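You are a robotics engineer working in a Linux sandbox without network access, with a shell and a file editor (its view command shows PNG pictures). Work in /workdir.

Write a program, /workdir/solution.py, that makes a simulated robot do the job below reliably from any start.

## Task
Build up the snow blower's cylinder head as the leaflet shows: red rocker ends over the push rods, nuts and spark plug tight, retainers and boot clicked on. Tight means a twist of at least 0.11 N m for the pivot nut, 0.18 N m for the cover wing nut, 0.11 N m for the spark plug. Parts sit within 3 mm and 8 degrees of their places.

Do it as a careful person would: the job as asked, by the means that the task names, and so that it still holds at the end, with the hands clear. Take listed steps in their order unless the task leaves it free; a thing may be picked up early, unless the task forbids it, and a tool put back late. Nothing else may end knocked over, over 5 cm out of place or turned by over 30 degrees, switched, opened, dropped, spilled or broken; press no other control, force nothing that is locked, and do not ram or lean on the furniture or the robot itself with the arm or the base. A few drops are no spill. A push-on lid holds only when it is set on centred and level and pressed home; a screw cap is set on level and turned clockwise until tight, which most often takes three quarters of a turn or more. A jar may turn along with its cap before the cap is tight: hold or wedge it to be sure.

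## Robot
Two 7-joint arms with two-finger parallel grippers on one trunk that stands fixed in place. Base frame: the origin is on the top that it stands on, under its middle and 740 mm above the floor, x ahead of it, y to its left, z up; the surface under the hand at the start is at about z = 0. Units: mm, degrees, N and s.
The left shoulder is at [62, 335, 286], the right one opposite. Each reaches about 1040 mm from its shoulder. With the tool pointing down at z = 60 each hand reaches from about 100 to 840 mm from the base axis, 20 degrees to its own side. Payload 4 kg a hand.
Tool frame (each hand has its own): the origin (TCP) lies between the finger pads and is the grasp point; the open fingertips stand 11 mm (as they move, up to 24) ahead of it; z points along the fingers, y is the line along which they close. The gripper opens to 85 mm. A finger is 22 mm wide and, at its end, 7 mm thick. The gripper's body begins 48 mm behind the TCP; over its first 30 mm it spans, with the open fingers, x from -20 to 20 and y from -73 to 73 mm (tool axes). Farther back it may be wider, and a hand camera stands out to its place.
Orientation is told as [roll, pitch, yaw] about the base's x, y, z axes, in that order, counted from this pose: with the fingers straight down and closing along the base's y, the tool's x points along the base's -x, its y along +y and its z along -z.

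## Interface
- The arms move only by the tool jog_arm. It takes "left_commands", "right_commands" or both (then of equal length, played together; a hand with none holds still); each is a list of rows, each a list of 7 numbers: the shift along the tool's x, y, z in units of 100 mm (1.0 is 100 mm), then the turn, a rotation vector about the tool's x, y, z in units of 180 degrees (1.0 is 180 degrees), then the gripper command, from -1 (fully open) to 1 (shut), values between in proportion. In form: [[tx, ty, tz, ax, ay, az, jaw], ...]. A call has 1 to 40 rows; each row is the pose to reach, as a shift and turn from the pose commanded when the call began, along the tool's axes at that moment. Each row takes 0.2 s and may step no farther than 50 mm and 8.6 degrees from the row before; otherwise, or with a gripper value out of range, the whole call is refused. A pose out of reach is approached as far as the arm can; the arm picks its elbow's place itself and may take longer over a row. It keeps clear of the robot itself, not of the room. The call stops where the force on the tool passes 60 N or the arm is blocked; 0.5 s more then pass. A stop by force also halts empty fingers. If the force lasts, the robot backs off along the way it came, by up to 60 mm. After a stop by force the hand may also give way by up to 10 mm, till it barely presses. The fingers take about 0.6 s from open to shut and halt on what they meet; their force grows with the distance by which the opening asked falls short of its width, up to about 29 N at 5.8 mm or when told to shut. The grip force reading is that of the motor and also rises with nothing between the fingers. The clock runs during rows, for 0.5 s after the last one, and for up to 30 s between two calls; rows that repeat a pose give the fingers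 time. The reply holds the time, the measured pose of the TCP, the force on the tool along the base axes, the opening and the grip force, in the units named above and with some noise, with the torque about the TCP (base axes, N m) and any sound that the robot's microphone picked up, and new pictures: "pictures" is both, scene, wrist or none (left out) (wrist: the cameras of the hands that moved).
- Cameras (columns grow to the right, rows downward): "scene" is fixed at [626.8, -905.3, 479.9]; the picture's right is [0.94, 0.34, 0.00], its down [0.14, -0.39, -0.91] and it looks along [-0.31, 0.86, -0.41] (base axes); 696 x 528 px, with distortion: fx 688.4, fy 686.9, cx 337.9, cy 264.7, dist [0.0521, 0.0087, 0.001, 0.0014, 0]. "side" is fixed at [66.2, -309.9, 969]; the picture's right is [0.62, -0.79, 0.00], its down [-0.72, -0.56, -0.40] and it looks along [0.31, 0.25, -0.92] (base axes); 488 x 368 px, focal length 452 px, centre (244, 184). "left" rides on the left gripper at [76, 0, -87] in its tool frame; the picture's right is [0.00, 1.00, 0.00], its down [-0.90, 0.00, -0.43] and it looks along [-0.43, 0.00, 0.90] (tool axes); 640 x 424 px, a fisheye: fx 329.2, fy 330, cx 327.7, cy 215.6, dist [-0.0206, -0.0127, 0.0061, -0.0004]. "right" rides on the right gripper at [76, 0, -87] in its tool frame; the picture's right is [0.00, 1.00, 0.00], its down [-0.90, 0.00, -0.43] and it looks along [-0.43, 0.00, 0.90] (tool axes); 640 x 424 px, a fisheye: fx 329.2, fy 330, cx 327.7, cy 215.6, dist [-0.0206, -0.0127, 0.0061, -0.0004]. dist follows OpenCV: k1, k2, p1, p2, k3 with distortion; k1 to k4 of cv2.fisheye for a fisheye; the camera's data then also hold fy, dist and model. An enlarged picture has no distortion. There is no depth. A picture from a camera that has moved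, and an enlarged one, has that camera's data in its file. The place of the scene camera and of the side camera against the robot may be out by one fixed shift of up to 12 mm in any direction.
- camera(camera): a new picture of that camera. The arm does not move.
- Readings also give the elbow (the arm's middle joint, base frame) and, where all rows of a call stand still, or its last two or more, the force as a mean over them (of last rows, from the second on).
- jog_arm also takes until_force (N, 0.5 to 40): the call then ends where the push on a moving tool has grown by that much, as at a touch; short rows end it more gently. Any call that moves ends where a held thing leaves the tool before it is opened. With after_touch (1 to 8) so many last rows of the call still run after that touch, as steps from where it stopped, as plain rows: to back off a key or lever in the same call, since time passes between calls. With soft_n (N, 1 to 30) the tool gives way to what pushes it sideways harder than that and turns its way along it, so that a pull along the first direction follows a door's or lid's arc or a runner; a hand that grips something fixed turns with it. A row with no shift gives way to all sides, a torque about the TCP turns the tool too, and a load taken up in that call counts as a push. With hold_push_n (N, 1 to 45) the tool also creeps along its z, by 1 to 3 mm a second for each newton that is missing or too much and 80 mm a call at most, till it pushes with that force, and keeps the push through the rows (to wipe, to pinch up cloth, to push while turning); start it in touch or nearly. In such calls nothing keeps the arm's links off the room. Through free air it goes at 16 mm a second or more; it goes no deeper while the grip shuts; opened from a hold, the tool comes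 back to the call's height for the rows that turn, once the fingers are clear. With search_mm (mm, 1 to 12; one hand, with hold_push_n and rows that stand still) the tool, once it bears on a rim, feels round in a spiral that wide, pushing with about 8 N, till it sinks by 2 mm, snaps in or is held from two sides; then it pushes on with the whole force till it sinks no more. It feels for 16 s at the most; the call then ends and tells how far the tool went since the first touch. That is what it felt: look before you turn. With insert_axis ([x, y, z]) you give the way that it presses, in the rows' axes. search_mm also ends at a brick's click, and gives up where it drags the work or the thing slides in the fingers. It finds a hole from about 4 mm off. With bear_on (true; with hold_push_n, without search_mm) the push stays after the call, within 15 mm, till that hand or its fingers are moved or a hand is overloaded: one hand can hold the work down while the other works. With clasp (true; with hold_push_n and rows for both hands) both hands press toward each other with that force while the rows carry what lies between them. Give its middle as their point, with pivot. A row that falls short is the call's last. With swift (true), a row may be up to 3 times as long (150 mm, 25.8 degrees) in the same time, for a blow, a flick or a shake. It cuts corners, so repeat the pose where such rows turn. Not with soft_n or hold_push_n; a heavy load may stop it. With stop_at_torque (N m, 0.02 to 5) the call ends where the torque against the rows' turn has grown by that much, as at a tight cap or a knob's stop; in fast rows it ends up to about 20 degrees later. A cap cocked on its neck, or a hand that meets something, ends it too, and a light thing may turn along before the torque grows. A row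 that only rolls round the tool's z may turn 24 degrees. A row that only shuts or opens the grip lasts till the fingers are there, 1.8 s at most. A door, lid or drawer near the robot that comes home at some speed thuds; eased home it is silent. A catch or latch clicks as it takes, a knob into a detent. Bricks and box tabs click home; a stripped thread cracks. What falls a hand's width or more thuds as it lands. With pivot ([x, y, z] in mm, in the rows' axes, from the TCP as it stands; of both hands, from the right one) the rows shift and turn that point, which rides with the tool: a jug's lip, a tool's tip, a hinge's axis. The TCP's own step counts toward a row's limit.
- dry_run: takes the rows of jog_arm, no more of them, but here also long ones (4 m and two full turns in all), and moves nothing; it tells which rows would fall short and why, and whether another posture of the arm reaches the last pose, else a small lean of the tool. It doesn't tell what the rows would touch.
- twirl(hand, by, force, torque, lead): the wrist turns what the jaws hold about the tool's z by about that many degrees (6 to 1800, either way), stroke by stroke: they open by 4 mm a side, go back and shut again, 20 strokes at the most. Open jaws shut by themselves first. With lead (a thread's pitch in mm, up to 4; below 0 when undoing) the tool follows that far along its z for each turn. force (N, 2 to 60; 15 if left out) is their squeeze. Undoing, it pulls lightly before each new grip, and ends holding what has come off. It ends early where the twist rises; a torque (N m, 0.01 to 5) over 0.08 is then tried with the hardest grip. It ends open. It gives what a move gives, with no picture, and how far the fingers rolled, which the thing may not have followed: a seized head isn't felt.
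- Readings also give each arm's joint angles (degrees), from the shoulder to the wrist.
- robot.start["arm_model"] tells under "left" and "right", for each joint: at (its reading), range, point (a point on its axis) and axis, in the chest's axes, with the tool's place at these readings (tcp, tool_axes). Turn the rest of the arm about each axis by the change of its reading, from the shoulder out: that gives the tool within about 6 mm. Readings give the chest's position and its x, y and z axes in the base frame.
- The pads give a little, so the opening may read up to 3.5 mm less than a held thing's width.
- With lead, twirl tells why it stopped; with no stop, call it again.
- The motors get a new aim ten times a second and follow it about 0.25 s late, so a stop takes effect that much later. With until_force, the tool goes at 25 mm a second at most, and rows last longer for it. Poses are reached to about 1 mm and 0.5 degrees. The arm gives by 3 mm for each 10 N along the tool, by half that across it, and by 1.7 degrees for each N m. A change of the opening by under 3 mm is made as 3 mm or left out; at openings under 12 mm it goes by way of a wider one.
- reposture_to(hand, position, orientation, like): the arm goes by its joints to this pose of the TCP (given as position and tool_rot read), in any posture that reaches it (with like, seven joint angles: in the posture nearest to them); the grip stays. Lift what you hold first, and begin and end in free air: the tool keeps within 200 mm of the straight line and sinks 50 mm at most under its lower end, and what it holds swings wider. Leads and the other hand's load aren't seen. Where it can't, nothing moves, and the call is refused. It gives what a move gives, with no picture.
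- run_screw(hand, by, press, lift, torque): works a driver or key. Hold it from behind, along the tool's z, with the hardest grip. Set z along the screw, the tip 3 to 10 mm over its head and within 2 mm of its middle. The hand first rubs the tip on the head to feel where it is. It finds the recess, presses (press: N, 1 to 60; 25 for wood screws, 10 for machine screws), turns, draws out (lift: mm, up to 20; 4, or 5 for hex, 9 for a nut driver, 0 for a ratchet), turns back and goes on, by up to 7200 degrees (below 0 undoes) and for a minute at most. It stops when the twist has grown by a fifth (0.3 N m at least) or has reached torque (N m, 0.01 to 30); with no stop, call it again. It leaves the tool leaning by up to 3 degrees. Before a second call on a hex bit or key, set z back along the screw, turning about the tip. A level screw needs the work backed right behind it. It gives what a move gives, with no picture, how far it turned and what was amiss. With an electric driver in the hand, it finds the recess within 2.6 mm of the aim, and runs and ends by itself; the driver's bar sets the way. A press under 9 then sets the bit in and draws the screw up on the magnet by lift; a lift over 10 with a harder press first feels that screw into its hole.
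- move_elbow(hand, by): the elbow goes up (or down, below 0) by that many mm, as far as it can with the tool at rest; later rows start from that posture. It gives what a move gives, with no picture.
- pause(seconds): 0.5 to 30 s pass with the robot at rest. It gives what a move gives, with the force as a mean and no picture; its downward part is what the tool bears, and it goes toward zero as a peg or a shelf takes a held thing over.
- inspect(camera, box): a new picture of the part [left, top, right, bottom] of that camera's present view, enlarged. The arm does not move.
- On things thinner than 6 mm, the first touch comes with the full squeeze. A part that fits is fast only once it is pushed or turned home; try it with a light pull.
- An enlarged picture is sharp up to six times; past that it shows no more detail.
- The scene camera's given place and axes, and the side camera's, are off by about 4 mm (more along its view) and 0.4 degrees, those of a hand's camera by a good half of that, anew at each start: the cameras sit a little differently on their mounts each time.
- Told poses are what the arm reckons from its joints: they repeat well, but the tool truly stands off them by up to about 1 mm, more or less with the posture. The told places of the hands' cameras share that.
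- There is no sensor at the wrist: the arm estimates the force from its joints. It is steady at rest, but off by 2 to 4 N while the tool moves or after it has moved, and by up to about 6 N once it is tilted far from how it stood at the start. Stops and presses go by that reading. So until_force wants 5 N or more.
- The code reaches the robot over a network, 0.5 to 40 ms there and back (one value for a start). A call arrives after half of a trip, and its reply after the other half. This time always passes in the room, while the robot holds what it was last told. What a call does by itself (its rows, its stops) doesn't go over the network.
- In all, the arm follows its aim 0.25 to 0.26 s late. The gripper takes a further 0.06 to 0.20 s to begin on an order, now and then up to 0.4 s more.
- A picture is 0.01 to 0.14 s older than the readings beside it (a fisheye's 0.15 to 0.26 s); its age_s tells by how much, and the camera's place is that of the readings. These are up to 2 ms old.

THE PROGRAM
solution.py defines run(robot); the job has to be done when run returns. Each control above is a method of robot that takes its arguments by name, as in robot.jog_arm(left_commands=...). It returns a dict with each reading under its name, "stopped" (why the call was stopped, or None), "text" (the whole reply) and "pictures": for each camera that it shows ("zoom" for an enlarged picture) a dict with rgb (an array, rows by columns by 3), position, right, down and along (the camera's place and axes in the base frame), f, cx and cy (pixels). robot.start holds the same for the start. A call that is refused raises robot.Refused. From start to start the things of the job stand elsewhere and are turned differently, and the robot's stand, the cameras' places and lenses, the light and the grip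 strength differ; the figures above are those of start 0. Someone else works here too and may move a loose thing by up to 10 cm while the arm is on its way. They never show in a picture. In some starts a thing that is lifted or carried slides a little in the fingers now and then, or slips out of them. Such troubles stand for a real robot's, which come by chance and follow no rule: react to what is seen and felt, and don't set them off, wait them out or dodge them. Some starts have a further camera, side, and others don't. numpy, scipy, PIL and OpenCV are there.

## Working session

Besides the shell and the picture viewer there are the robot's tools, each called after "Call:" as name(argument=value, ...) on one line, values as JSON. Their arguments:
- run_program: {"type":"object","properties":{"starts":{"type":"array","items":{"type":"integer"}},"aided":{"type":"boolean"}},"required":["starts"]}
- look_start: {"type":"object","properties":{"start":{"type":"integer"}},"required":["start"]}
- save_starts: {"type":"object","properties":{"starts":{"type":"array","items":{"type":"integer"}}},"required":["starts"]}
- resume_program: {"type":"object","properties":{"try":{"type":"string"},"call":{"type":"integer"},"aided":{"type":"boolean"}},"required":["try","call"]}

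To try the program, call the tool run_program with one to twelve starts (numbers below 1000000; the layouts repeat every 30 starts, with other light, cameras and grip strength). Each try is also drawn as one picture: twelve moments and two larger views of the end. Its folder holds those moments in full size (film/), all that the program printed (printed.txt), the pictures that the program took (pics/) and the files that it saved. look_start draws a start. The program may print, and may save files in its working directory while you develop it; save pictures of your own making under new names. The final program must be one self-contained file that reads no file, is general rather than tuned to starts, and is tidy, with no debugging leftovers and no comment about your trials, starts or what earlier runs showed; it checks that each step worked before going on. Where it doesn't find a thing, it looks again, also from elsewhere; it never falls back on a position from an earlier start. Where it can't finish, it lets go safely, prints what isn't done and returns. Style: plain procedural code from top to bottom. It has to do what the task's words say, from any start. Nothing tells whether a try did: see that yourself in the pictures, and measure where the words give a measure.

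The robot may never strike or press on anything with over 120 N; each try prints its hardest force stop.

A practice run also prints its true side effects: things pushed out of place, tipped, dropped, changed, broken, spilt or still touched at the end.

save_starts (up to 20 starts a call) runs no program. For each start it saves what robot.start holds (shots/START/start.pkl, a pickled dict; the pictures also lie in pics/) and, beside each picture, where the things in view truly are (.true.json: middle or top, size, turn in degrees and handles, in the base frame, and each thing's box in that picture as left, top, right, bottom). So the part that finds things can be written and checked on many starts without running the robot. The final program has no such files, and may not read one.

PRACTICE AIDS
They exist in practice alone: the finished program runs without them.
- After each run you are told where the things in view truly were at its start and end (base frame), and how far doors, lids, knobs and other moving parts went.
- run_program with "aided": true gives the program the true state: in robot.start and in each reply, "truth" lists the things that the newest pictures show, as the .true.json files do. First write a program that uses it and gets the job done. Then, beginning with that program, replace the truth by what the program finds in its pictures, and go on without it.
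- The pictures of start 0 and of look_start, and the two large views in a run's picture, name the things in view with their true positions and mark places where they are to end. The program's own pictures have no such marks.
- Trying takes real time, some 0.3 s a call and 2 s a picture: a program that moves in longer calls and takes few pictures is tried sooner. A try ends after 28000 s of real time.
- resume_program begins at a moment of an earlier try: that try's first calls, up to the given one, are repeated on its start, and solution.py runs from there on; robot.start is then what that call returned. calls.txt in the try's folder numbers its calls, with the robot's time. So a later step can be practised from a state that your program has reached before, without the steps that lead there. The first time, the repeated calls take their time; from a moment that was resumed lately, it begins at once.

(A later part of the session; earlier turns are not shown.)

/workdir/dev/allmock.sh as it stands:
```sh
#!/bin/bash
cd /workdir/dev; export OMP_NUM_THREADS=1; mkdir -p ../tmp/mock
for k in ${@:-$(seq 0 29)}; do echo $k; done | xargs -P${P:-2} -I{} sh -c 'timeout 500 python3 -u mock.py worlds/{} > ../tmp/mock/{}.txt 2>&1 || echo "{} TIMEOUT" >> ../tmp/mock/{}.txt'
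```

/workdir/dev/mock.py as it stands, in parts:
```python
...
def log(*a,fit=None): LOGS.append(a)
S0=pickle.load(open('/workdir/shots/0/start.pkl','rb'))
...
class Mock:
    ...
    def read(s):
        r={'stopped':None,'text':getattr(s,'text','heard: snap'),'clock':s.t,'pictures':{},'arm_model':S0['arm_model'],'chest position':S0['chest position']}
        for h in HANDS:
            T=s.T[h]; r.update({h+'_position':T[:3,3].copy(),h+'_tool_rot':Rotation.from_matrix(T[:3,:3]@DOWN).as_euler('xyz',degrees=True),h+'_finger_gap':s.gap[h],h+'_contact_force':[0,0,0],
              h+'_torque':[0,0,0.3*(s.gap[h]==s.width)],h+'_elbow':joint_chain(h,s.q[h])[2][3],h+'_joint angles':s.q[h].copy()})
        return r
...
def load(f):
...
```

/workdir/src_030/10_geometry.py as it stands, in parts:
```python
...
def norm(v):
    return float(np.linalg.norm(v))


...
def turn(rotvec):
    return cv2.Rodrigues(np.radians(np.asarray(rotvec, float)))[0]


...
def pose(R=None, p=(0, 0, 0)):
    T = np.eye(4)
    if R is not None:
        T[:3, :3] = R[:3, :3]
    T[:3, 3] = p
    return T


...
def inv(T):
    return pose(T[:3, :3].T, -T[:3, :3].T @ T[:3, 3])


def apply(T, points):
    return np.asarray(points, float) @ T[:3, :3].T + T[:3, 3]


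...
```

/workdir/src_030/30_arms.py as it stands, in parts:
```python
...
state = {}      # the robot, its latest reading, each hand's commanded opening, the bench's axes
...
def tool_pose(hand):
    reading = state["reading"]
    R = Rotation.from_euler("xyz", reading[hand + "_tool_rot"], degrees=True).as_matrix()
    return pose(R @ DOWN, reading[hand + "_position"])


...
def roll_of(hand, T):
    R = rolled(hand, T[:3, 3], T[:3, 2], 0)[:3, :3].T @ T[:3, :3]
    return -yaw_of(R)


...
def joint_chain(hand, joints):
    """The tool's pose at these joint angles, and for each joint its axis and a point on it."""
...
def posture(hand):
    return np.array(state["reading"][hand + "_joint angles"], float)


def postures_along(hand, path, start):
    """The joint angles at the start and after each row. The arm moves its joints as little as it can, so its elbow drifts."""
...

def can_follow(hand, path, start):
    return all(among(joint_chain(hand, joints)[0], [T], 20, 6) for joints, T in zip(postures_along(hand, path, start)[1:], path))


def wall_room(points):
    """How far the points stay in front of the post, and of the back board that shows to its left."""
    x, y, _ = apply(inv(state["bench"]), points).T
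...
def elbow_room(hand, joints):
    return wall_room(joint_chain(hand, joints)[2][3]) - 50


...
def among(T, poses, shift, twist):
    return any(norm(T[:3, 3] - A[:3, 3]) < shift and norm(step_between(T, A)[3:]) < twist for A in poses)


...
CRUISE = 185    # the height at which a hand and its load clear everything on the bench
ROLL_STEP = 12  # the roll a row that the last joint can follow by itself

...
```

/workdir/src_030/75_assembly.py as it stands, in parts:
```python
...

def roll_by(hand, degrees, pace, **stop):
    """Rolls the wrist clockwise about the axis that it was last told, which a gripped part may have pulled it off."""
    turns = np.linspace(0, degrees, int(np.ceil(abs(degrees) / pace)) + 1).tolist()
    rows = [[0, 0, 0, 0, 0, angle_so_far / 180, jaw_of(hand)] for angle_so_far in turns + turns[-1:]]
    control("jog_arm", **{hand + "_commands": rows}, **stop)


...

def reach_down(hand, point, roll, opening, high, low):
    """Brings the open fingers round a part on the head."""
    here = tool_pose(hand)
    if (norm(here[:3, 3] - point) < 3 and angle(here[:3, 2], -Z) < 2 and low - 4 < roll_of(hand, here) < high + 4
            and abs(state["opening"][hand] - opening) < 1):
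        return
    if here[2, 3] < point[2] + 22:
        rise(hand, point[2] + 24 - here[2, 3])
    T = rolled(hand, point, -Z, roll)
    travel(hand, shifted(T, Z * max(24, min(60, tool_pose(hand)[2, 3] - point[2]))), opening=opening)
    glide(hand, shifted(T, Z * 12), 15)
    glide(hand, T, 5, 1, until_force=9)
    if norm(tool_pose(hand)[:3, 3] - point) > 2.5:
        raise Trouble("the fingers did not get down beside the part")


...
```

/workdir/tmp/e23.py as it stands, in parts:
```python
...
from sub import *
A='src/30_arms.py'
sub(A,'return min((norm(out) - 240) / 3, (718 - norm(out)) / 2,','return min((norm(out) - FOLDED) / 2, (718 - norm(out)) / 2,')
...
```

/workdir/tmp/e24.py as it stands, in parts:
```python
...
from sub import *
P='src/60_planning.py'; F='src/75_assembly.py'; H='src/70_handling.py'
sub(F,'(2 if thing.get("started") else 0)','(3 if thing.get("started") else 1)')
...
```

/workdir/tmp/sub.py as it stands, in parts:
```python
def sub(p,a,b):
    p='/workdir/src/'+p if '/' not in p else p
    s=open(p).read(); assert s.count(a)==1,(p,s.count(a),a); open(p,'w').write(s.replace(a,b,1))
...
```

```bash
cd /workdir; cat src/60_planning.py; grep -c leant runs/0[23]*_start*/log.txt | grep -v ":0"
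```

```text
# --------------------------------------------------------------------------------------
# Planning a move: a grasp, and where the part goes with it (to its seat, or down again on the bench)
# --------------------------------------------------------------------------------------

ROUND = ("spring", "retainer", "rod", "nut", "plug", "boot")
REVERSIBLE = ("spring", "rod")

# Where the pads may bear: the closing axis (None: any across z), the width, the two ends of the
# line of contact, and whether the part can be fitted in that grip.
GRIPS = {
    "spring": [(None, 20, -10 * Z, 10 * Z, True), (Z, 22, -8 * X, 8 * X, False), (Z, 22, -8 * Y, 8 * Y, False)],
    "retainer": [(None, 22, -3.5 * Z, 3.5 * Z, True), (Z, 8, -9 * X, 9 * X, False), (Z, 8, -9 * Y, 9 * Y, False)],
    "rod": [(None, 6, 12 * Z, 31 * Z, True), (None, 6, -12 * Z, -31 * Z, True), (None, 6, -10 * Z, 10 * Z, False),
            (Z, 66.4, -2 * X, 2 * X, False)],
    "rocker": [(X, 12, (0, 19, -2.5), (0, 35, -2.5), True), (X, 10, (0, -19, -3.5), (0, -35, -4.5), True),
               (X, 13.7, (0, -11, -1), (0, 11, -1), False), (Z, 11, (0, -11, -1), (0, 11, -1), False),
               (Y, 72, (-4.5, 0, -4.2), (4.5, 0, -4.2), False)],
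    "nut": [(None, 16.6, -6 * Z, 6 * Z, True), (Z, 13, -7 * X, 7 * X, False), (Z, 13, -7 * Y, 7 * Y, False)],
    "plug": [(None, 12, -3 * Z, 20 * Z, True), (Z, 59.6, -2.4 * X, 2.4 * X, False), (Z, 59.6, -2.4 * Y, 2.4 * Y, False)],
    "cover": [(None, 29.6, 28 * Z, 39 * Z, True)],
    "wing nut": [(Y, 16, -8.5 * Z, 0.5 * Z, True), (X, 37.4, 1 * Z, 8 * Z, True),
                 (Y, 4, (15, 0, -1), (15, 0, 8), False), (Y, 4, (-15, 0, -1), (-15, 0, 8), False)],
    "boot": [(None, 20, -8 * Z, 16 * Z, True)],
}
LEAN = {"retainer": 35, "nut": 24, "spring": 14, "rocker": 20, "wing nut": 10}   # a part rights itself from this lean
FIT_TILT = {"rod": 50}     # how far the tool may stand off the part's axis while the part is fitted
PAD_PLACES = np.array([(across, depth) for across in (0, -4, 4, -8, 8) for depth in (-6, -3, -1.5, 0, 1.5, 3, 5, 8)])
KNOWN_GRASPS = {}


def closing_axes(axis, P):
    """The directions in the part's frame along which the fingers might close."""
    if axis is not None:
        return [axis, -axis]
    level = np.cross(P[2, :3], Z)
    level = unit(level) if norm(level) > 0.15 else X
    return [turn(Z * azimuth) @ level for azimuth in range(0, 360, 15)]


def grasps(kind, P):
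    """Grasps of a part at the pose P, the firmest first. Their pose is the tool's, in the part's frame."""
    key = (kind, *P[2].round(3))
    if key not in KNOWN_GRASPS:
        KNOWN_GRASPS[key] = sorted(list_grasps(kind, P), key=lambda grasp: -grasp["merit"])
    return KNOWN_GRASPS[key]


def list_grasps(kind, P):
    found = []
    for axis, width, one_end, other_end, fits in GRIPS[kind]:
        line = np.linspace(one_end, other_end, 21)
        tips = np.array([(x, y * (width / 2 + 13), fingertip(width)) for x in (-11, 11) for y in (-1, 1)])
        for y in closing_axes(axis, P):
            if abs(y @ P[2, :3]) > 0.72:
                continue
            down = -Z if abs(y[2]) < 0.5 else unit(y * (y @ P[2, :3]) - P[2, :3])
            for swing in np.arange(-180, 180, 7.5):
                z = turn(y * swing) @ down
                tilt = angle(z, -P[2, :3])
                if tilt > 57:
                    continue
                R = np.column_stack([np.cross(y, z), y, z])
                middles = np.c_[PAD_PLACES[:, 0], 0 * PAD_PLACES[:, 0], fingertip(width) - PAD_PLACES[:, 1]]
                on_pad = middles[:, None] + (line - line[10]) @ R
                covered = ((np.abs(on_pad[..., 0]) < 10.5) & (on_pad[..., 2] < fingertip(width) - 0.8)).mean(axis=1)
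                length = covered * norm(line[-1] - line[0])
                origins = line[10] - middles @ R.T
                low = apply(P, origins)[:, 2] + (tips @ R.T @ P[2, :3]).min()
                family = (width, *line[10], *np.round(R, 2).ravel())
                for i in np.flatnonzero((length > 3.9) & (low > 0.9)):
                    merit = (min(length[i], 11) * 0.5 + 2 * covered[i] - 0.2 * abs(PAD_PLACES[i, 0]) - (tilt / 30) ** 2
                             - 4 * abs(y @ P[2, :3]) - 0.05 * abs(PAD_PLACES[i, 1] - 3))
                    found.append({"pose": pose(R, origins[i]), "width": width, "fits": fits, "merit": merit,
                                  "family": family, "off axis": angle(z, -Z)})
    return found


def access(hand, T, width, cloud, sideways=True, spare=(12, 7), lift=12):
    """How the hand gets to the pose T from above: the room there, the fingers' opening and the poses on the way down."""
    near = cloud[np.linalg.norm(cloud - T[:3, 3], axis=1) < 125]
    room, opening = max([(min(finger_clearance(T, width, opening, near), 4) + 0.1 * (opening - width), opening)
                         for opening in np.minimum(OPEN, np.add(width, spare)).tolist()])
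    room -= 0.1 * (opening - width)
    if room < 0.8 or palm_clearance(T, cloud) < 6:
        return None
    for back in (0, 50, 110) if sideways and T[2, 2] > -0.98 else (0,):
        raised = shifted(T, Z * lift)
        turn_up = shifted(raised, -T[:3, 2] * back)
        way = straight(T, raised, 6) + straight(raised, turn_up, 17)
        way += straight(turn_up, shifted(turn_up, Z * max(20, CRUISE - turn_up[2, 3])), 20)
        if all(finger_clearance(A, width, opening, cloud) > min(room - 0.3, 3) and palm_clearance(A, cloud) > 6
               and reach_margin(hand, A) > -2 for A in way) and can_follow(hand, [T] + way, best_posture(hand, T)):
            return {"room": room, "opening": opening,
                    "way": [shifted(turn_up, Z * max(0, 33 - back)), raised, T]}
    return None


def within_reach(hand, T):
    if reach_margin(hand, T) < 3 or arm_clearance(hand, T) < 0:
        return False
    joints = best_posture(hand, T)
    return elbow_room(hand, joints) > 65 and (joints[5] < 28 or abs(joints[6]) < 160)


def can_work_at(hand, point):
    """Whether the hand can stand upright at this point."""
    return any(within_reach(hand, rolled(hand, point, -Z, roll)) for roll in (0, -90, 90))


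def is_easy(hand, T):
    """Whether the hand can come down to this pose from high above, well inside its joints' ranges."""
    return (within_reach(hand, T) and not among(T, state["shunned"], 60, 20)
            and all((np.abs(best_posture(hand, shifted(T, Z * lift))) < JOINT_LIMITS - 6).all() for lift in (0, 110, 220)))


def awkwardness(hand, T):
    """How near the arm comes to its limits at this pose; 0 at best."""
    return (abs(roll_of(hand, T)) / 150 + max(0, 20 - reach_margin(hand, T)) / 12
            + np.maximum(0, np.abs(best_posture(hand, T))[[0, 3, 4, 6]] - (100, 130, 100, 125)) @ (1 / 25, 1 / 12, 1 / 30, 1 / 25))


def seat_for(hand, name, grasp, seats):
    """The best way to bring the part to one of its seats in this grasp."""
    kind = things[name]["kind"]
    flip = FLIP if kind in REVERSIBLE and grasp["pose"][2, 2] > 0 else np.eye(4)
    if not grasp["fits"] or angle((flip @ grasp["pose"])[:3, 2], -Z) > FIT_TILT.get(kind, 0) + 0.5:
        return None
    cloud = obstacles([name], seats[0][:3, 3], 260)
    options = []
    for seat in seats:
        T = seat @ flip @ grasp["pose"]
        if within_reach(hand, T) and finger_clearance(T, grasp["width"], grasp["width"] + 7, cloud) > 0.8:
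            options.append((min(finger_clearance(T, grasp["width"], grasp["width"] + 12, cloud), 5)
                            - 1.6 * awkwardness(hand, T), seat @ flip, T))
    for _, seat, T in sorted(options, key=lambda option: -option[0]):
        entry = access(hand, T, grasp["width"], cloud, sideways=False)
        if entry:
            return {**entry, "pose": seat, "seated": True}
    return None


def openness(name, points, overhang=False):
    """For places on the bench: the height of the surface, the room round them, and how good they are for this part.

    With overhang, only places just inside a board's edge count, where a lying rod's end can be taken at a slant."""
    cloud = obstacles([name])
    level, room = np.zeros(len(points)), cKDTree(cloud[cloud[:, 2] > 14, :2]).query(points[:, :2])[0]
    beyond = np.min([(np.abs(apply(inv(things[board]["pose"]), points)[:, :2]) - SHAPES[board]["corners"][:, :2].max(axis=0))
                     .max(axis=1) for board in WOODEN], axis=0)
    level[beyond < 0] = 11.8
    room = room * (np.abs(beyond + 12) < 2) if overhang else np.minimum(room, np.where(beyond < 0, -2.2 * beyond, beyond + 5))
    low_parts = [thing["pose"][:2, 3] for other_name, thing in things.items() if other_name not in (name, *WOODEN)]
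    room = np.minimum(room, cKDTree(low_parts).query(points[:, :2])[0] - 10)
    tall = cKDTree(cloud[cloud[:, 2] > 85, :2]).query(points[:, :2])[0]
    return level, room, np.minimum(room, 65) + np.minimum(tall, 170) / 4


def free_spots(name, hands, overhang=False):
    """Open, level places on the bench or the boards where one of these hands can handle the part, the best first."""
    step = 4 if overhang else 20
    grid = apply(state["bench"], [(x, y, 0) for x in range(-130, 620, step) for y in range(-190, 130, step)])
    grid[:, 2], room, merit = openness(name, grid, overhang)
    spots = []
    for i in np.argsort(np.linalg.norm(grid - things[name]["pose"][:3, 3], axis=1) / 15 - merit):
        if (len(spots) < 7 and room[i] > max(34, SHAPES[things[name]["kind"]]["radius"] + 8)
                and all(norm(grid[i] - spot) > 70 for spot in spots)
                and (overhang or any(can_work_at(hand, grid[i] + 35 * Z) for hand in hands))):
            spots.append(grid[i])
    return spots


def rests_for(kind, grasp, moves):
    """Poses over the origin in which the part can be let go from this grasp, each with the pose it then settles in.

    Each of the moves that are to follow, bar the last, can turn the part by a quarter."""
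    z = grasp["pose"][:3, 2]
    ups = [Z, -Z] if kind in REVERSIBLE or moves > 2 and kind not in ("plug", "cover") else [Z]
    if moves > 1 or kind == "rod":
        ups += {"rocker": [X, -X], "wing nut": [Y, -Y], "cover": []}.get(kind, [unit(-z * (1, 1, 0))] if abs(z[2]) < 0.99 else [])
    rests = []
    for up in ups:
        if kind == "rod" and abs(up[2]) > 0.5 or angle(up, -z) > 57 + LEAN.get(kind, 0):
            continue
        lean = min(LEAN.get(kind, 0) if abs(up[2]) > 0.5 else 10, max(0, angle(up, -z) - 30)) * (kind in LEAN)
        held, settled = [pose(turn_between(u, Z)) for u in (turn(unit(np.cross(up, -z)) * lean) @ up, up)]
        held, settled = [shifted(P, -Z * lowest(kind, P)) for P in (held, settled)]
        low = apply(held @ grasp["pose"], finger_hull(grasp["width"], grasp["width"] + 7)["corners"])[:, 2].min()
        if 1.3 - low < (5 if kind == "rocker" else 2.5 if kind in LEAN else 0.3) and angle(up, -z) - lean < 57.5:
            rests.append((shifted(held, Z * max(0, 1.3 - low)), settled))
    return rests


def rest_for(hand, name, grasp, seats, moves, memo):
    """A way to set the part down from this grasp, so that this many more moves bring it to its seat."""
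    kind, G = things[name]["kind"], grasp["pose"]
    for held, settled in rests_for(kind, grasp, moves):
        places = [(number, upright(*spot, yaw)) for number, (spot, _) in enumerate(memo["spots"]) for yaw in range(0, 360, 20)]
        places = [(awkwardness(hand, place @ held @ G) + 0.2 * number, number, place) for number, place in places
                  if within_reach(hand, place @ held @ G)]
        for _, number, place in sorted(places, key=lambda option: option[0]):
            P = place @ settled
            key = (number, moves, *np.round(P[:3, 2] * 2), *np.round(P[:3, 1] * 2 * (kind not in ROUND)))
            entry = (memo.get(key, True) and memo["tries"] > 0 and is_easy(hand, place @ held @ G)
                     and access(hand, place @ held @ G, grasp["width"], memo["spots"][number][1]))
            if entry and key not in memo:
                memo[key] = any(move_by(either, name, P, seats, moves, memo, 1) for either in (hand, other(hand)))
                memo["tries"] -= not memo[key]
            if entry and memo[key]:
                return {**entry, "pose": place @ held, "settled": P, "seated": False}
    return None


def move_by(hand, name, P, seats, moves, memo, choices=6):
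    """The first of this many moves that bring the part from the pose P to its seat."""
    kind = things[name]["kind"]
    cloud = obstacles([name], P[:3, 3])
    own = SHAPES[kind]["cloud"]
    best, tried = {"merit": -np.inf}, {}
    for grasp in grasps(kind, P) if moves > 1 or hand in memo["fitters"] else ():
        G, width = grasp["pose"], grasp["width"]
        if grasp["merit"] + 3.3 < best["merit"] or choices == 0:
            break
        off_axis = min(grasp["off axis"], 180 - grasp["off axis"]) if kind in REVERSIBLE else grasp["off axis"]
        if moves == 1 and (not grasp["fits"] or off_axis > FIT_TILT.get(kind, 0) + 0.5) or tried.get(grasp["family"], 0) > 3:
            continue
        if moves > 1 and not rests_for(kind, grasp, moves - 1) or among(P @ G, things[name]["failed"], 12, 20):
            continue
        if grasp["family"] not in tried:
            tried[grasp["family"]] = 0 if within_reach(hand, P @ G) and palm_clearance(P @ G, cloud) > 0 else 9
        merit = grasp["merit"] - awkwardness(hand, P @ G)
        pick = tried[grasp["family"]] < 9 and merit + 3.3 > best["merit"] and access(hand, P @ G, width, cloud)
        if not pick or hull_distance(finger_hull(pick["opening"], pick["opening"]), apply(inv(G), own)) < 1.5:
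            continue
        merit += min(pick["room"], 3.5)
        if merit <= best["merit"]:
            continue
        place = seat_for(hand, name, grasp, seats) if moves == 1 else rest_for(hand, name, grasp, seats, moves - 1, memo)
        tried[grasp["family"]] += 1
        if place:
            choices -= 1
            best = max(best, {"hand": hand, "grasp": grasp, "pick": pick, "place": place, "moves": moves,
                              "merit": merit - awkwardness(hand, place["way"][-1])}, key=lambda move: move["merit"])
    return best if "hand" in best else None


def plan_move(name, seats, hands):
    kind = things[name]["kind"]
    heights = {round(grasp["pose"][2, 3]) for grasp in grasps(kind, seats[0]) if grasp["fits"] and grasp["off axis"] < 0.5}
    fitters = [hand for hand in hands if kind == "rod" or any(can_work_at(hand, seats[0][:3, 3] + Z * z) for z in heights)]
    memo = {"fitters": fitters, "spots": [(spot, obstacles([name], spot)) for spot in free_spots(name, fitters, kind == "rod")]}
    for moves in (1, 2, 3, 4):
        plans = []
        for hand in hands:
            if plans and max(awkwardness(hands[0], plans[0][end]["way"][-1]) for end in ("pick", "place")) < 2.5:
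                break
            memo["tries"] = 25
            plans += filter(None, [move_by(hand, name, things[name]["pose"], seats, moves, memo)])
        if plans:
            return max(plans, key=lambda plan: plan["merit"])
    return None


# --------------------------------------------------------------------------------------
# Planning a push, for a part that lies where no grasp will do
# --------------------------------------------------------------------------------------


def push_ends(name):
    """The shifts along the bench that are free and take the part to a more open place, the best first."""
    T, kind = things[name]["pose"], things[name]["kind"]
    points = apply(T, SHAPES[kind]["cloud"][::3])
    bodies = [(body, inv(thing["pose"])) for other_name, thing in things.items() for body in SHAPES[thing["kind"]]["solids"]
              if other_name != name and norm(thing["pose"][:3, 3] - T[:3, 3]) < SHAPES[thing["kind"]]["radius"] + 110]
    shifts = []
    for heading in range(0, 360, 15):
        for length in range(10, 71, 10):
            shift = length * turn(Z * heading) @ X
            if any(inside(body, apply(to_body, points + shift), 2.5).any() for body, to_body in bodies):
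                break
            shifts += [shift] * (length > 10)
    merit = openness(name, T[:3, 3] + np.array([0 * X, *shifts]))[2]
    return [shifts[i] for i in np.argsort(-merit[1:]) if merit[1 + i] > merit[0] + 3]


def push_starts(name, R, direction, on_top):
    """Tool poses with the shut fingertips just behind the part, or else resting on top of it."""
    points = apply(things[name]["pose"], SHAPES[things[name]["kind"]]["cloud"])
    hull = finger_hull(0, 0)
    corners = hull["corners"] @ R.T
    nose = corners[corners[:, 2] < corners[:, 2].min() + (1 if on_top else 4)].mean(axis=0)
    if on_top:
        top = points[points[:, 2] > points[:, 2].max() - 1]
        return [pose(R, 0.4 * top.mean(axis=0) + 0.6 * top[np.argmin(top @ R[:, 2])] - nose)]
    starts, across = [], np.cross(Z, direction)
    square = max(abs(R[:, 0] @ direction), abs(R[:, 1] @ direction), R[:, 2] @ direction + 0.3) > 0.9
    for height in (2.5, 7, 14.3):
        for aside in (0, 7) if square and points[:, 2].min() < height < points[:, 2].max() - 4.5 else ():
            behind = points[points[:, 2] > height + 2].mean(axis=0) - aside * across * np.sign(R[:, 2] @ across)
            T = pose(R, (behind - nose) * (1, 1, 0) + Z * (height - corners[:, 2].min()))
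            while hull_distance(hull, apply(inv(T), points)) < 3:
                T = shifted(T, -1.5 * direction)
            starts.append(T)
    return starts


def plan_push(name, on_top):
    """A push with the fingertips, as the hand, its way to the start and its pose at the end."""
    middle = things[name]["pose"][:3, 3]
    others = obstacles([name], middle)
    cloud = others if on_top else obstacles((), middle)
    turns = [turn(Z * yaw) @ turn(Y * tilt) @ turn(Z * spin) @ DOWN for tilt in (0, 25, 35, 45)
             for yaw in range(0, 360, 15) for spin in (range(0, 360, 45 if on_top else 90) if tilt else (0,))]
    stances = [(hand, R, awkwardness(hand, T) + angle(R[:, 2], -Z) / 25) for hand in HANDS for R in turns
               for T in [pose(R, middle - R[:, 2] * 25)] if within_reach(hand, T) and palm_clearance(T, others) > -10]
    entries = {}
    for shift in push_ends(name):
        direction = unit(shift)
        heading = tuple(direction.round(2))
        for i in np.argsort([cost - 3 * min(0, R[:, 2] @ direction) for _, R, cost in stances]):
            hand, R, _ = stances[i]
            if (heading, i) not in entries:
                entries[heading, i] = [access(hand, T, 0, cloud, spare=(0,), lift=5) for T in push_starts(name, R, direction, on_top)
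                                       if within_reach(hand, T) and not among(T, things[name]["failed"], 12, 20)]
            for way in [entry["way"] for entry in entries[heading, i] if entry]:
                end = shifted(way[-1], shift + 3 * direction)
                if (within_reach(hand, end) and access(hand, end, 0, others, spare=(0,))
                        and all(room_round(T, 0, 0, others) > 1.2 and palm_clearance(T, others) > 6
                                for T in straight(way[-1], end, 8))):
                    return hand, way, end, on_top
    return None
runs/020_start0/log.txt:6
runs/021_start13/log.txt:2
runs/021_start24/log.txt:2
runs/030_start160/log.txt:24
```

```bash
cd /workdir; grep -h -B1 -A1 leant runs/020_start0/log.txt runs/021_start13/log.txt runs/021_start24/log.txt | grep leant | sed -E "s/\{'(left|right)_commands': ([0-9]+)/{\2/; s/ T \[[^]]*\]//; s/\{'position[^}]*\}//" | cut -c1-300; sed -n 1,200p dev/mock.py; ls runs/030_start160/film | head -20
```

```text
#1 reposture_to left  t 2.3 p [430.0, 82.3, 373.5] r [-3.5, 3.7, 11.6] F [-0.1, -0.2, 0.6] g 85.3 0.1 q [9, 22, -33, 71, 7, 90, 128] ['the left forearm leant on something, up to 42 N', 'stopped (left hand): the arm was blocked (forearm on something outside); the commanded pose is now the measured on
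#2 reposture_to left  t 3.9 p [425.7, 75.8, 380.2] r [-5.6, 4.1, 14.8] F [-1.0, 0.3, -0.6] g 85.3 0.1 q [5, 21, -38, 72, 6, 89, 124] ['the left forearm leant on something, up to 40 N', 'stopped (left hand): the arm was blocked; the commanded pose is now the measured one']
#3 reposture_to right  t 5.9 p [324.2, -244.3, 392.4] r [0.1, 0.0, -18.7] F [-0.4, -0.3, -0.6] g 85.3 0.1 q [-68, 20, -111, 94, 18, 93, 118] ['the left forearm leant on something, up to 5 N']
#5 reposture_to right  t 21.4 p [130.6, 31.9, 365.6] r [0.2, 0.1, 119.0] F [0.5, -0.1, -0.1] g 85.3 0.1 q [27, 20, -72, 86, 19, 88, -160] ['the left forearm leant on something, up to 4 N']
#12 reposture_to right  t 54.8 p [136.0, 10.4, 334.0] r [0.1, 0.1, 22.4] F [0.1, -1.6, -0.8] g 85.3 0.1 q [73, 6, -4, 96, 0, 79, 125] ['the left forearm leant on something, up to 6 N']
#30 reposture_to right  t 190.2 p [410.2, -679.6, 895.8] r [-46.4, 89.9, 88.6] F [0.1, 3.4, 2.0] g 85.3 0.0 q [115, 9, 172, 61, -19, 40, 13] ['the left forearm leant on something, up to 5 N']
#12 jog_arm left {7} t 18.8 p [350.4, -42.4, 251.9] r [-1.9, 18.5, 13.7] F [0.8, -3.7, -3.1] g 85.1 0.1 q [21, 35, -35, 78, 2, 78, 113] ['the left upper arm leant on something, up to 54 N', 'stopped in row 5 (left hand): the arm was blocked; the commanded pose is now the measured one']
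#13 move_elbow left {'by': 21.161498043861002} t 19.9 p [350.3, -42.3, 252.1] r [-1.9, 18.5, 13.7] F [0.2, 0.8, -0.4] g 85.1 0.2 q [27, 33, -24, 78, -4, 79, 118] ['the left upper arm leant on something, up to 36 N']
#13 jog_arm left {8} t 19.6 p [331.3, -60.2, 226.8] r [-0.4, 27.6, 39.6] F [-0.6, -0.4, -0.2] g 85.2 0.0 q [20, 33, -29, 88, -14, 65, 102] ['the left upper arm leant on something, up to 38 N']
#14 move_elbow left {'by': 16.549669244585516} t 20.6 p [331.9, -59.0, 223.1] r [0.2, 27.9, 40.0] F [-0.9, -1.3, -1.4] g 85.2 0.1 q [22, 32, -24, 89, -16, 66, 104] ['the left upper arm leant on something, up to 39 N']
"""kinematic mock: perfect arm and vision; checks flow, planning and model collisions"""
import sys,glob,pickle,os,time,traceback; sys.path.insert(0,'/workdir/tmp')
for _f in sorted(glob.glob('/workdir/src/*.py')): exec(compile(open(_f).read(),_f,'exec'))
np.set_printoptions(precision=2,suppress=True,linewidth=200)
LOGS=[]
def log(*a,fit=None): LOGS.append(a)
S0=pickle.load(open('/workdir/shots/0/start.pkl','rb'))
def jac(h,q):
    T,ax,pt=joint_chain(h,q); return T,np.c_[np.radians(np.cross(ax,T[:3,3]-pt)),ax].T,pt
def ik(h,q,G,n=2):
    q=q.copy()
    for _ in range(n):
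        T,J,_=jac(h,q); e=step_between(T,G); e/=max(1,norm(e[:3])/60,norm(e[3:])/15); W=np.r_[.2,.2,.2,1,1,1]; J=J*W[:,None]
        d=J.T@np.linalg.solve(J@J.T+1e-4*np.eye(6),e*W); over=q+d-np.clip(q+d,LIM[:,0],LIM[:,1])
        if over.any(): F=J*(over==0); d=d-over+F.T@np.linalg.solve(F@F.T+1e-3*np.eye(6),J@over)
        q=np.clip(q+d,LIM[:,0],LIM[:,1])
    return q
LIM=np.array(S0['arm_model']['left']['range'])
class Mock:
    class Refused(Exception): pass
    def __init__(s,T):
        state['arm model']=S0['arm_model']; state['reading']={'chest position':S0['chest position']}; s.q={}; s.worst=-999; s.unwinds=0
        for h in HANDS:
            o=T[h][:3,3]-shoulder(h); s.q[h]=ik(h,np.array([np.degrees(np.arctan2(o[1],o[0]))*(1 if h=='right' else -1),3,0,100,0,77,0.]),T[h],20)
        s.T=T; s.gap={h:OPEN for h in HANDS}; s.t=0; s.width=10; s.pics=0; s.start=s.read()
    def read(s):
        r={'stopped':None,'text':getattr(s,'text','heard: snap'),'clock':s.t,'pictures':{},'arm_model':S0['arm_model'],'chest position':S0['chest position']}
        for h in HANDS:
            T=s.T[h]; r.update({h+'_position':T[:3,3].copy(),h+'_tool_rot':Rotation.from_matrix(T[:3,:3]@DOWN).as_euler('xyz',degrees=True),h+'_finger_gap':s.gap[h],h+'_contact_force':[0,0,0],
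              h+'_torque':[0,0,0.3*(s.gap[h]==s.width)],h+'_elbow':joint_chain(h,s.q[h])[2][3],h+'_joint angles':s.q[h].copy()})
        return r
    def bad(s,k,v):
        k+=' '+'<'.join(f.name for f in traceback.extract_stack()[::-1] if 'src' in f.filename and f.name not in('control','follow','fit_part','do_step'))[:46]
        BAD[k]=max(BAD.get(k,0),round(v))
        if TRACE: print(k,round(v),s.q[state['hand']].round(),s.T[state['hand']][:3,3],s.T[state['hand']][:3,2],round(roll_of(state['hand'],s.T[state['hand']])),round(reach_margin(state['hand'],s.T[state['hand']])),arm_line(state['hand'],s.T[state['hand']][:3,3],s.T[state['hand']][:3,2])[0],joint_chain(state['hand'],s.q[state['hand']])[2][3])
    def check(s,h):
        q=s.q[h]; bad=np.flatnonzero((q<LIM[:,0]-1)|(q>LIM[:,1]+1))
        if len(bad): s.bad('limit %s q%d'%(h,bad[0]+1),abs(q[bad[0]]))
        if 'bench' in state:
            b=BACK_WALL-wall_room(joint_chain(h,q)[2][3]); s.worst=max(s.worst,b)
            if b>BACK_WALL-48: s.bad('wall '+h,b)
    def jog_arm(s,left_commands=None,right_commands=None,**k):
        h,rows=('left',left_commands) if left_commands else ('right',right_commands); T0=s.T[h]; prev=np.eye(4); assert 0<len(rows)<=40,len(rows)
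        for r in rows:
            D=pose(turn(np.array(r[3:6])*180),np.array(r[:3])*100); d=inv(prev)@D; rv=rotvec_of(d); prev=D
            if norm(d[:3,3])>50 or (norm(rv)>8.6 and (norm(rv[:2])>.05 or norm(d[:3,3])>.05 and norm(rv)>8.6 and STRICT or norm(rv)>24.001)): LOGS.append(('BAD ROW',d[:3,3],rv,traceback.format_stack()[-5][:150]))
            if norm(d[:3,3])>.01 or norm(rv)>.01:
                if norm(d[:3,3])<.05 and norm(rv[:2])<.05: s.q[h]=s.q[h]+np.r_[np.zeros(6),rv[2]*(-1 if h=='right' else 1)]*0.6
                s.q[h]=ik(h,s.q[h],T0@D); s.check(h)
        s.T[h]=T0@prev; A=joint_chain(h,ik(h,s.q[h],s.T[h],3))[0]; short=not among(A,[s.T[h]],10,4)
        if short: s.T[h]=A; s.bad('REACH',999); LOGS.append(('REACH',s.q[h].round()))
        g=(1-rows[-1][6])/2*OPEN; s.gap[h]=s.width if g==0 else g; s.t+=0.5+0.2*len(rows)
        r=s.read(); r['text']+='\nout of reach'*short; return r
    def move_elbow(s,hand,by):
        q=s.q[hand]; z0=joint_chain(hand,q)[2][3][2]
        for i in range(120):
            T,J,pt=jac(hand,q); n=np.linalg.svd(J)[2][-1]; n=n/np.abs(n).max()*2
            c=max([ik(hand,q+k*n,s.T[hand],1) for k in(1,-1)],key=lambda c:joint_chain(hand,c)[2][3][2]); z=joint_chain(hand,c)[2][3][2]
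            if z<pt[3][2]+.02 or pt[3][2]>z0+by or (np.abs(c)>173).any(): break
            q=c; s.t+=.1
        s.q[hand]=q; s.t+=.5; s.check(hand); return s.read()
    def reposture_to(s,hand,position,orientation,like):
        s.T[hand]=pose(Rotation.from_euler('xyz',orientation,degrees=True).as_matrix()@DOWN,position); q=ik(hand,np.array(like,float),s.T[hand],20); s.t+=np.abs(q-s.q[hand]).max()/20; assert norm(q-like)<25,(q,like); s.q[hand]=q; s.unwinds+=1; return s.read()
STRICT=True; BAD={}; TRACE=os.environ.get('TRACE')
import warnings; warnings.simplefilter('ignore')
def snap(hand,target,radius): R.pics+=1; return dict(gap=finger_gap(hand),tool=tool_pose(hand),pose=tool_pose(hand)@CAMERA,hand=hand,f=1000)
def close_fit(kind,starts,*a): return 0.6,starts[0]
def identify(site,kinds,views,masks,but=(),**k): return [(0.8,kinds[0],things[but[0]]['pose'])] if views else []
def fitted(kind,T,*a): return 0.8,T
def best_fit(kind,s,*a): return 0.8,s[0]
def refine(form,T,*a,**k): return T
def edge_match(*a,**k): return 0.6
def unclaimed(*a): return None
def nut_uprightness(*a): return .02
_note=note_turn
def fit_on_seat(name,*a): return .6,things[name]['pose']
def search_for(k): pass
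def fit_head(g,*a): return .6,g[0]
_click=click_on
def click_on(hand,name):
    t=things[name]; wrong=t.pop('wrong',0); t['sank']=bool(wrong); R.text='' if wrong else 'heard: snap'; state['clicked']=False
    try: _click(hand,name)
    finally: R.text='heard: snap'

_pick=pick_up
def pick_up(name,plan): R.width=plan['grasp']['width']; _pick(name,plan)
def load(f):
    S,Th=pickle.load(open(f,'rb'))[:2]
    global R
    R=Mock({'right':rolled('right',np.array([330.,-300,330]),-Z,0),'left':rolled('left',shoulder('left')+330*turn(Z*-50)@X+40*Z,-Z,0)}); begin(R)
    things.update(Th); state['bench']=S['bench']
    for t in things.values():
        if t['kind'] in COUNTS: t['failed']=[]
        if t['kind']=='retainer':
            if t['pose'][2,2]<0: t['pose']=t['pose']@FLIP
            if t['pose'][2,3]<12: t['wrong']=1
    activate('left'); activate('right')
def play(f,steps=range(14),verbose=False):
    load(f); line=''
    for i in steps:
        kind,place=STEPS[i]; LOGS.clear(); t0=time.time()
        tr=do_step(kind,place)
        line+=' %s %s%s'%(kind[:3],'>'.join(a[2][0][0]+'%d'%a[2][1] if a[2] else 'NONE' for a in [(b[0],b[1],b[2] and b[0]=='PUSH' and (b[2][0].upper(),0) or b[2]) for b in LOGS if b[0] in('PLAN','PUSH')]).replace('NONE>'*7,'')[:40],''.join('[%d]'%(a[1]-a[2]) for a in [a for a in LOGS if a[0]=='range'][-1:]))
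        line+='S'*sum(a[0]=='SWING' for a in LOGS)
        if time.time()-t0>15: line+='(%ds)'%(time.time()-t0)
        for a in {str(a) for a in LOGS if a[0] in('TROUBLE','BAD ROW')}: line+=' !!'+a[10:60] if 'click' not in a else '~'
        if verbose:
            for a in LOGS: print(*a)
        if tr and not loose_parts([kind]): print(f,line,[str(a)[:150] for a in LOGS[:8]]); return
        if tr:
            n=loose_parts([kind])[0]; things[n].update(seat=np.array(place),pose=things['head']['pose']@pose(None,place)); state['held']={h:None for h in HANDS}
    leave(); print(f.split('/')[-1],line,'t',round(R.t),'pics',R.pics,'unw',R.unwinds,'elbow',round(R.worst),{k[:30]:v for k,v in BAD.items() if v>186},flush=True); BAD.clear()
if __name__=='__main__':
    for f in sys.argv[1:]:
        try: play(f)
        except Exception: print(f,traceback.format_exc()[-400:])
00_0s.png
01_54s.png
02_119s.png
03_199s.png
04_314s.png
05_489s.png
06_827s.png
07_1025s.png
08_1264s.png
09_1560s.png
10_1923s.png
11_2316s.png
```

View /workdir/runs/030_start160/film.png

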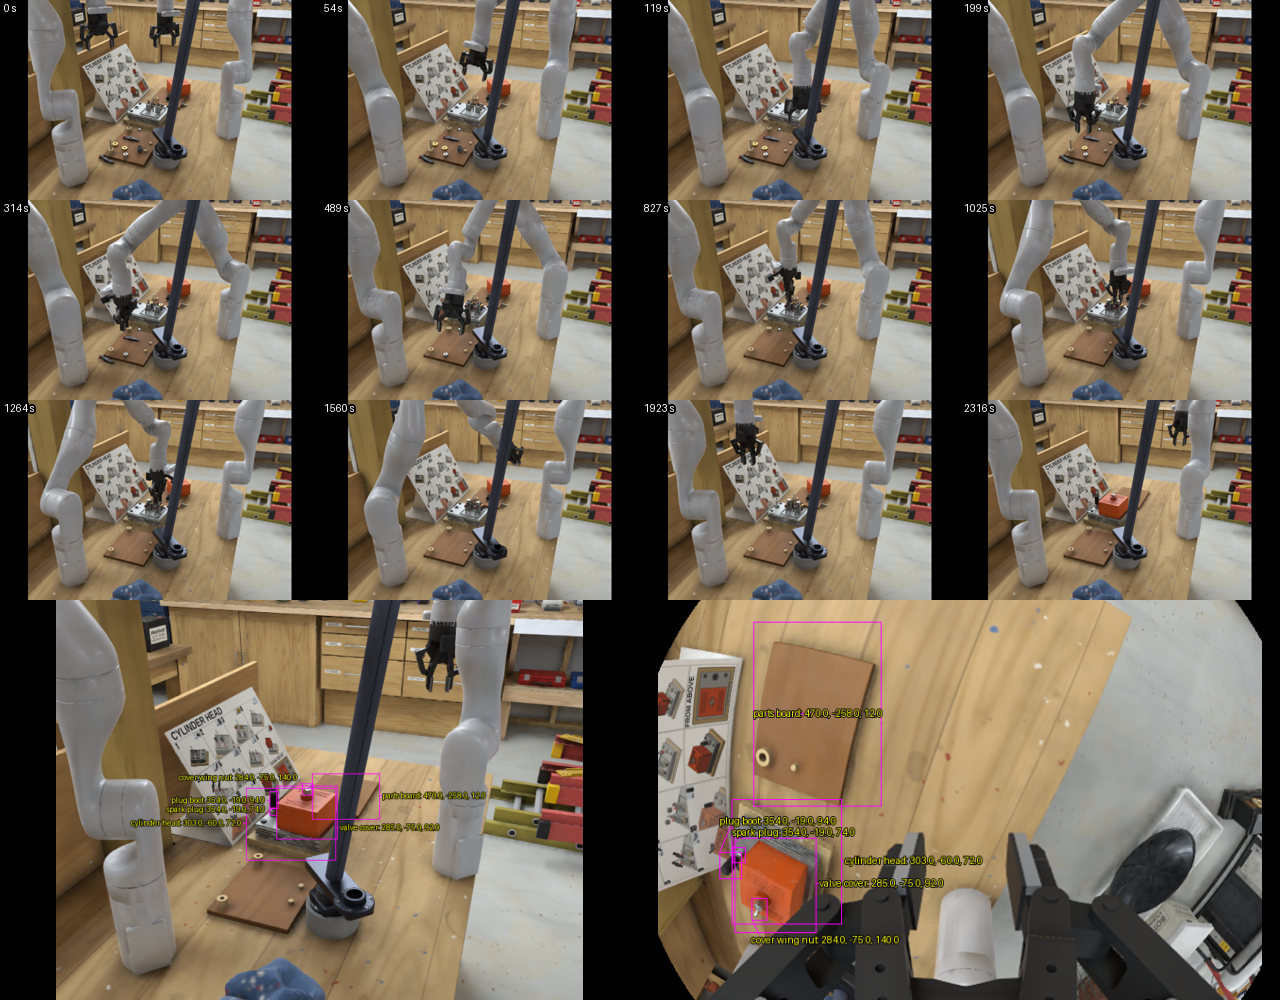

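```bash
cd /workdir; cat > tmp/drift.py <<'E'
import sys,re,glob; sys.path.insert(0,'/workdir/dev')
from mock import *
state['arm model']=S0['arm_model']; state['reading']={'chest position':S0['chest position']}
for f in sorted(glob.glob('/workdir/runs/030_start*/log.txt')):
    run=f.split('/')[3]; S=pickle.load(open('/workdir/runs/%s/cp_0.pkl'%run,'rb'))[0]; state['bench']=S['bench']
    L=open(f).read().split('\n'); prev={}; seen=set(); step=''; worst={'left':(999,''),'right':(999,'')}
    for i,l in enumerate(L):
        if l.startswith('=====STEP'): step=l.split()[1]
        m=re.match(r'#\d+ (\w+) (left|right) .* q (\[[^]]*\])',l)
        if not m: continue
        h=m.group(2); q=np.array(eval(m.group(3)),float)
        worst[h]=min(worst[h],(round(elbow_room(h,q)),l[:5],step))
        if i+2<len(L) and L[i+2].startswith('stroke') and float(L[i+2].split()[3])>100 and step not in seen:
            seen.add(step); by=float(L[i+2].split()[3]); T=joint_chain(h,prev[h])[0]
            P=postures_along(h,[T@pose(turn(Z*a)) for a in np.linspace(0,by,20)[1:]],prev[h])
            print(run[4:],step,h,by,prev[h].astype(int),'real',(q-prev[h]).astype(int),'pred',(P[-1]-prev[h]).round().astype(int),'room',round(elbow_room(h,prev[h])),round(elbow_room(h,q)),round(min(elbow_room(h,x) for x in P)))
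        prev[h]=q
    print('   worst',worst)
h='left'; S=pickle.load(open('/workdir/runs/030_start160/cp_0.pkl','rb'))[0]; state['bench']=S['bench']
pts=joint_chain(h,np.array([24,41,-40,101,34,51,17.]))[2]; print(apply(inv(state['bench']),pts).round(), pts.round())
E
export OMP_NUM_THREADS=1; python3 tmp/drift.py
```

```text
start150 10 right 270.0 [ -8  30 -35 119  27  40 121] real [  56   -2   75    2  -55    0 -213] pred [  56   -1   76    2  -55    1 -213] room 436 355 349
start150 12 right 235.0 [ 53  16  26 122 -10  45  99] real [  37   24   63    1  -36   20 -192] pred [  36   23   61    1  -34   19 -193] room 438 354 355
   worst {'left': (28, '#11 j', ''), 'right': (231, '#268 ', '7')}
start152 10 right 271.0 [ -6  31 -39 119  30  40 118] real [  55   -3   75    2  -56   -1 -214] pred [  56   -3   76    2  -57   -1 -213] room 427 354 355
start152 12 right 242.0 [  4  32 -33  99  20  55  75] real [  43   -3   63    2  -38   -1 -207] pred [  43   -3   63    2  -38    0 -207] room 394 348 346
   worst {'left': (78, '#8 jo', ''), 'right': (183, '#260 ', '6')}
start153 10 right 270.0 [ 28  22  -3 126   2  32 145] real [  51   16   75    2  -51   19 -213] pred [  52   16   75    2  -52   19 -213] room 405 330 331
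start153 12 right 237.0 [  7  28 -33 105  19  52  71] real [  43   -2   60    1  -34   -1 -204] pred [  43   -3   60    2  -33   -1 -204] room 405 367 373
   worst {'left': (50, '#12 j', ''), 'right': (223, '#457 ', '9')}
   worst {'left': (34, '#7 jo', ''), 'right': (250, '#233 ', '2')}
start159 10 right 271.0 [ -6  26 -30 123  22  36 125] real [  57    1   76    2  -54    3 -214] pred [  57    1   76    2  -53    3 -215] room 451 366 365
start159 12 right 235.0 [ 14  14 -21 124   7  43  79] real [  36   -1   43    1  -14    0 -219] pred [  38   -1   45    1  -15    0 -218] room 479 464 465
   worst {'left': (46, '#10 j', ''), 'right': (208, '#549 ', '10')}
start160 10 left 189.0 [  56   34   10  102   -9   45 -140] real [-32   7 -50  -1  43   6 152] pred [-33   7 -51  -1  42   6 151] room 129 -15 -21
start160 12 right 243.0 [ 44  16  -6 119   2  45  93] real [  42    4   55    1  -22    3 -218] pred [  43    4   54    1  -22    3 -218] room 440 438 440
   worst {'left': (-15, '#861 ', '10'), 'right': (247, '#235 ', '7')}
   worst {'left': (40, '#10 j', ''), 'right': (271, '#170 ', '3')}
start164 10 right 270.0 [ 15  24 -26 126  19  33 129] real [  58    2   75    2  -52    5 -215] pred [  58    3   76    2  -54    5 -213] room 412 386 379
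start164 12 right 235.0 [ 14  19 -47 123  20  45  65] real [  42   -6   51    1  -21   -2 -212] pred [  41   -6   51    1  -21   -3 -212] room 446 461 446
   worst {'left': (40, '#10 j', ''), 'right': (193, '#309 ', '6')}
start166 10 left 269.0 [  77   51    8   65   -6   64 -144] real [-25  10 -60  -1  52  10 239] pred [-24  10 -60  -2  52  10 239] room 258 126 129
start166 12 right 146.0 [ 43   9  16 129  -3  42   3] real [  20    1   24    1   -7    1 -139] pred [  20    1   24    1   -6    1 -139] room 488 480 480
   worst {'left': (28, '#9 jo', ''), 'right': (245, '#513 ', '10')}
start167 10 left 270.0 [  79   32   29  110  -22   44 -127] real [-50   7 -74  -2  58   4 216] pred [-51   7 -74  -2  58   5 215] room 405 223 223
start167 12 left 238.0 [ 80  21  13 111  -7  48 -84] real [-43   8 -60  -1  34   4 205] pred [-43   8 -59  -2  32   4 205] room 423 291 293
   worst {'left': (129, '#579 ', '10'), 'right': (145, '#413 ', '9')}
start171 10 right 270.0 [ 29  21   0 126   0  32 148] real [  51   18   74    2  -50   20 -214] pred [  51   18   75    2  -51   20 -214] room 417 335 336
start171 12 right 227.0 [ 11  28 -34 107  20  52  60] real [  42   -4   57    1  -32   -2 -196] pred [  42   -4   58    2  -32   -2 -195] room 403 388 385
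   worst {'left': (39, '#12 j', ''), 'right': (247, '#259 ', '7')}
start172 10 right 270.0 [-12  31 -29 114  23  40 126] real [  53    2   76    2  -57    5 -213] pred [  54    2   75    2  -57    4 -213] room 348 228 227
start172 12 right 235.0 [-39  20 -51 123  21  46  63] real [  43   -8   53    1  -21   -3 -210] pred [  42   -7   52    1  -22   -3 -211] room 452 397 396
   worst {'left': (60, '#7 jo', ''), 'right': (191, '#513 ', '9')}
[[-226.  125.  158.]
 [-228.  130.  286.]
 [-101.  186.  445.]
 [  26.  230.  606.]
 [ 159.  135.  476.]
 [ 226.   90.  408.]
 [ 226.   92.  241.]] [[ 60. 330. 158.]
 [ 62. 335. 286.]
 [191. 284. 445.]
 [312. 225. 606.]
 [338.  64. 476.]
 [353. -16. 408.]
 [355. -14. 241.]]
```

```bash
cd /workdir; cat > tmp/e1.py <<'E'
from sub import *
sub('src/30_arms.py','''def can_follow(hand, path, start):
    return all(among(joint_chain(hand, joints)[0], [T], 20, 6) for joints, T in zip(postures_along(hand, path, start)[1:], path))
''','''def can_follow(hand, path, start):
    """Whether the joints allow this path, with the elbow clear of the wall."""
    least = min(0, elbow_room(hand, start) - 2)
    return all(among(joint_chain(hand, joints)[0], [T], 20, 6) and elbow_room(hand, joints) > least
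               for joints, T in zip(postures_along(hand, path, start)[1:], path))
''')
sub('src/30_arms.py','''ROLL_STEP = 12  # the roll a row that the last joint can follow by itself''','''ROLL_STEP = 12  # the roll a row that the wrist can follow''')
sub('src/75_assembly.py','''def roll_by(hand, degrees, pace, **stop):''','''def lowest_roll(hand, low):
    """The wrist angle, low at the least, to which the arm can roll before its drifting elbow nears the wall."""
    here = tool_pose(hand)
    rolls = np.arange(roll_of(hand, here), low - 8, -8)
    postures = postures_along(hand, [here @ pose(turn(Z * (rolls[0] - roll))) for roll in rolls], posture(hand))
    return max([low] + [roll + 8 for roll, joints in zip(rolls, postures[1:]) if elbow_room(hand, joints) < 15])


def roll_by(hand, degrees, pace, **stop):''')
sub('src/75_assembly.py','''opening, high, low)
    while degrees > 0:''','''opening, high, low)
    low = lowest_roll(hand, low)
    while degrees > 0:''')
sub('src/75_assembly.py','''    reach_down(hand, point, roll, opening, high, low)
    for _ in range(9):''','''    reach_down(hand, point, roll, opening, high, low)
    low = lowest_roll(hand, low)
    for _ in range(9):''')
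sub('dev/mock.py','''                if norm(d[:3,3])<.05 and norm(rv[:2])<.05: s.q[h]=s.q[h]+np.r_[np.zeros(6),rv[2]*(-1 if h=='right' else 1)]*0.6
''','')
E
PYTHONPATH=tmp python3 tmp/e1.py; sed -i 's/timeout 500/timeout 900/' dev/allmock.sh; ls dev/worlds | wc -l; time dev/allmock.sh 10 18 22 6; dev/showmock.sh 10 18 22 6
```

```text
30
10  r r r r r r roc r3>l2>l1 l nut r1[80] nut r3>l2>l1[80] plu l3>r2>r1[296] r win r2>l1[296] boo r2>r1 t 1122 pics 172 unw 18 elbow 199 {}
18  l spr l2>r1S l ret l2>r1 r r r r nut l1[84] nut l2>r1[80] plu r2>r1[296] r win r1[296] boo r3>l2>r1 t 1014 pics 164 unw 10 elbow 194 {}
22  spr l2>r1S spr l2>r1 r ret r2>r1>r3>r2>r1~ r r roc l2>r1 r nut r3>l2>r1[84] nut r1[84] plu r2>r1[296] r win r1[296] boo r3>r2>r1S(17s) t 1225 pics 194 unw 26 elbow 213 {}
6  spr l2>r1 l ret l2>r1>r3>r2>r1S(15s)~ l rod r1(42s) r r r nut r1[84] nut r2>r1[80] plu r3>r2>r1[296] r win r1[296] r t 1069 pics 178 unw 14 elbow 201 {}
real	2m53.112s
user	5m9.707s
sys	0m3.827s
```

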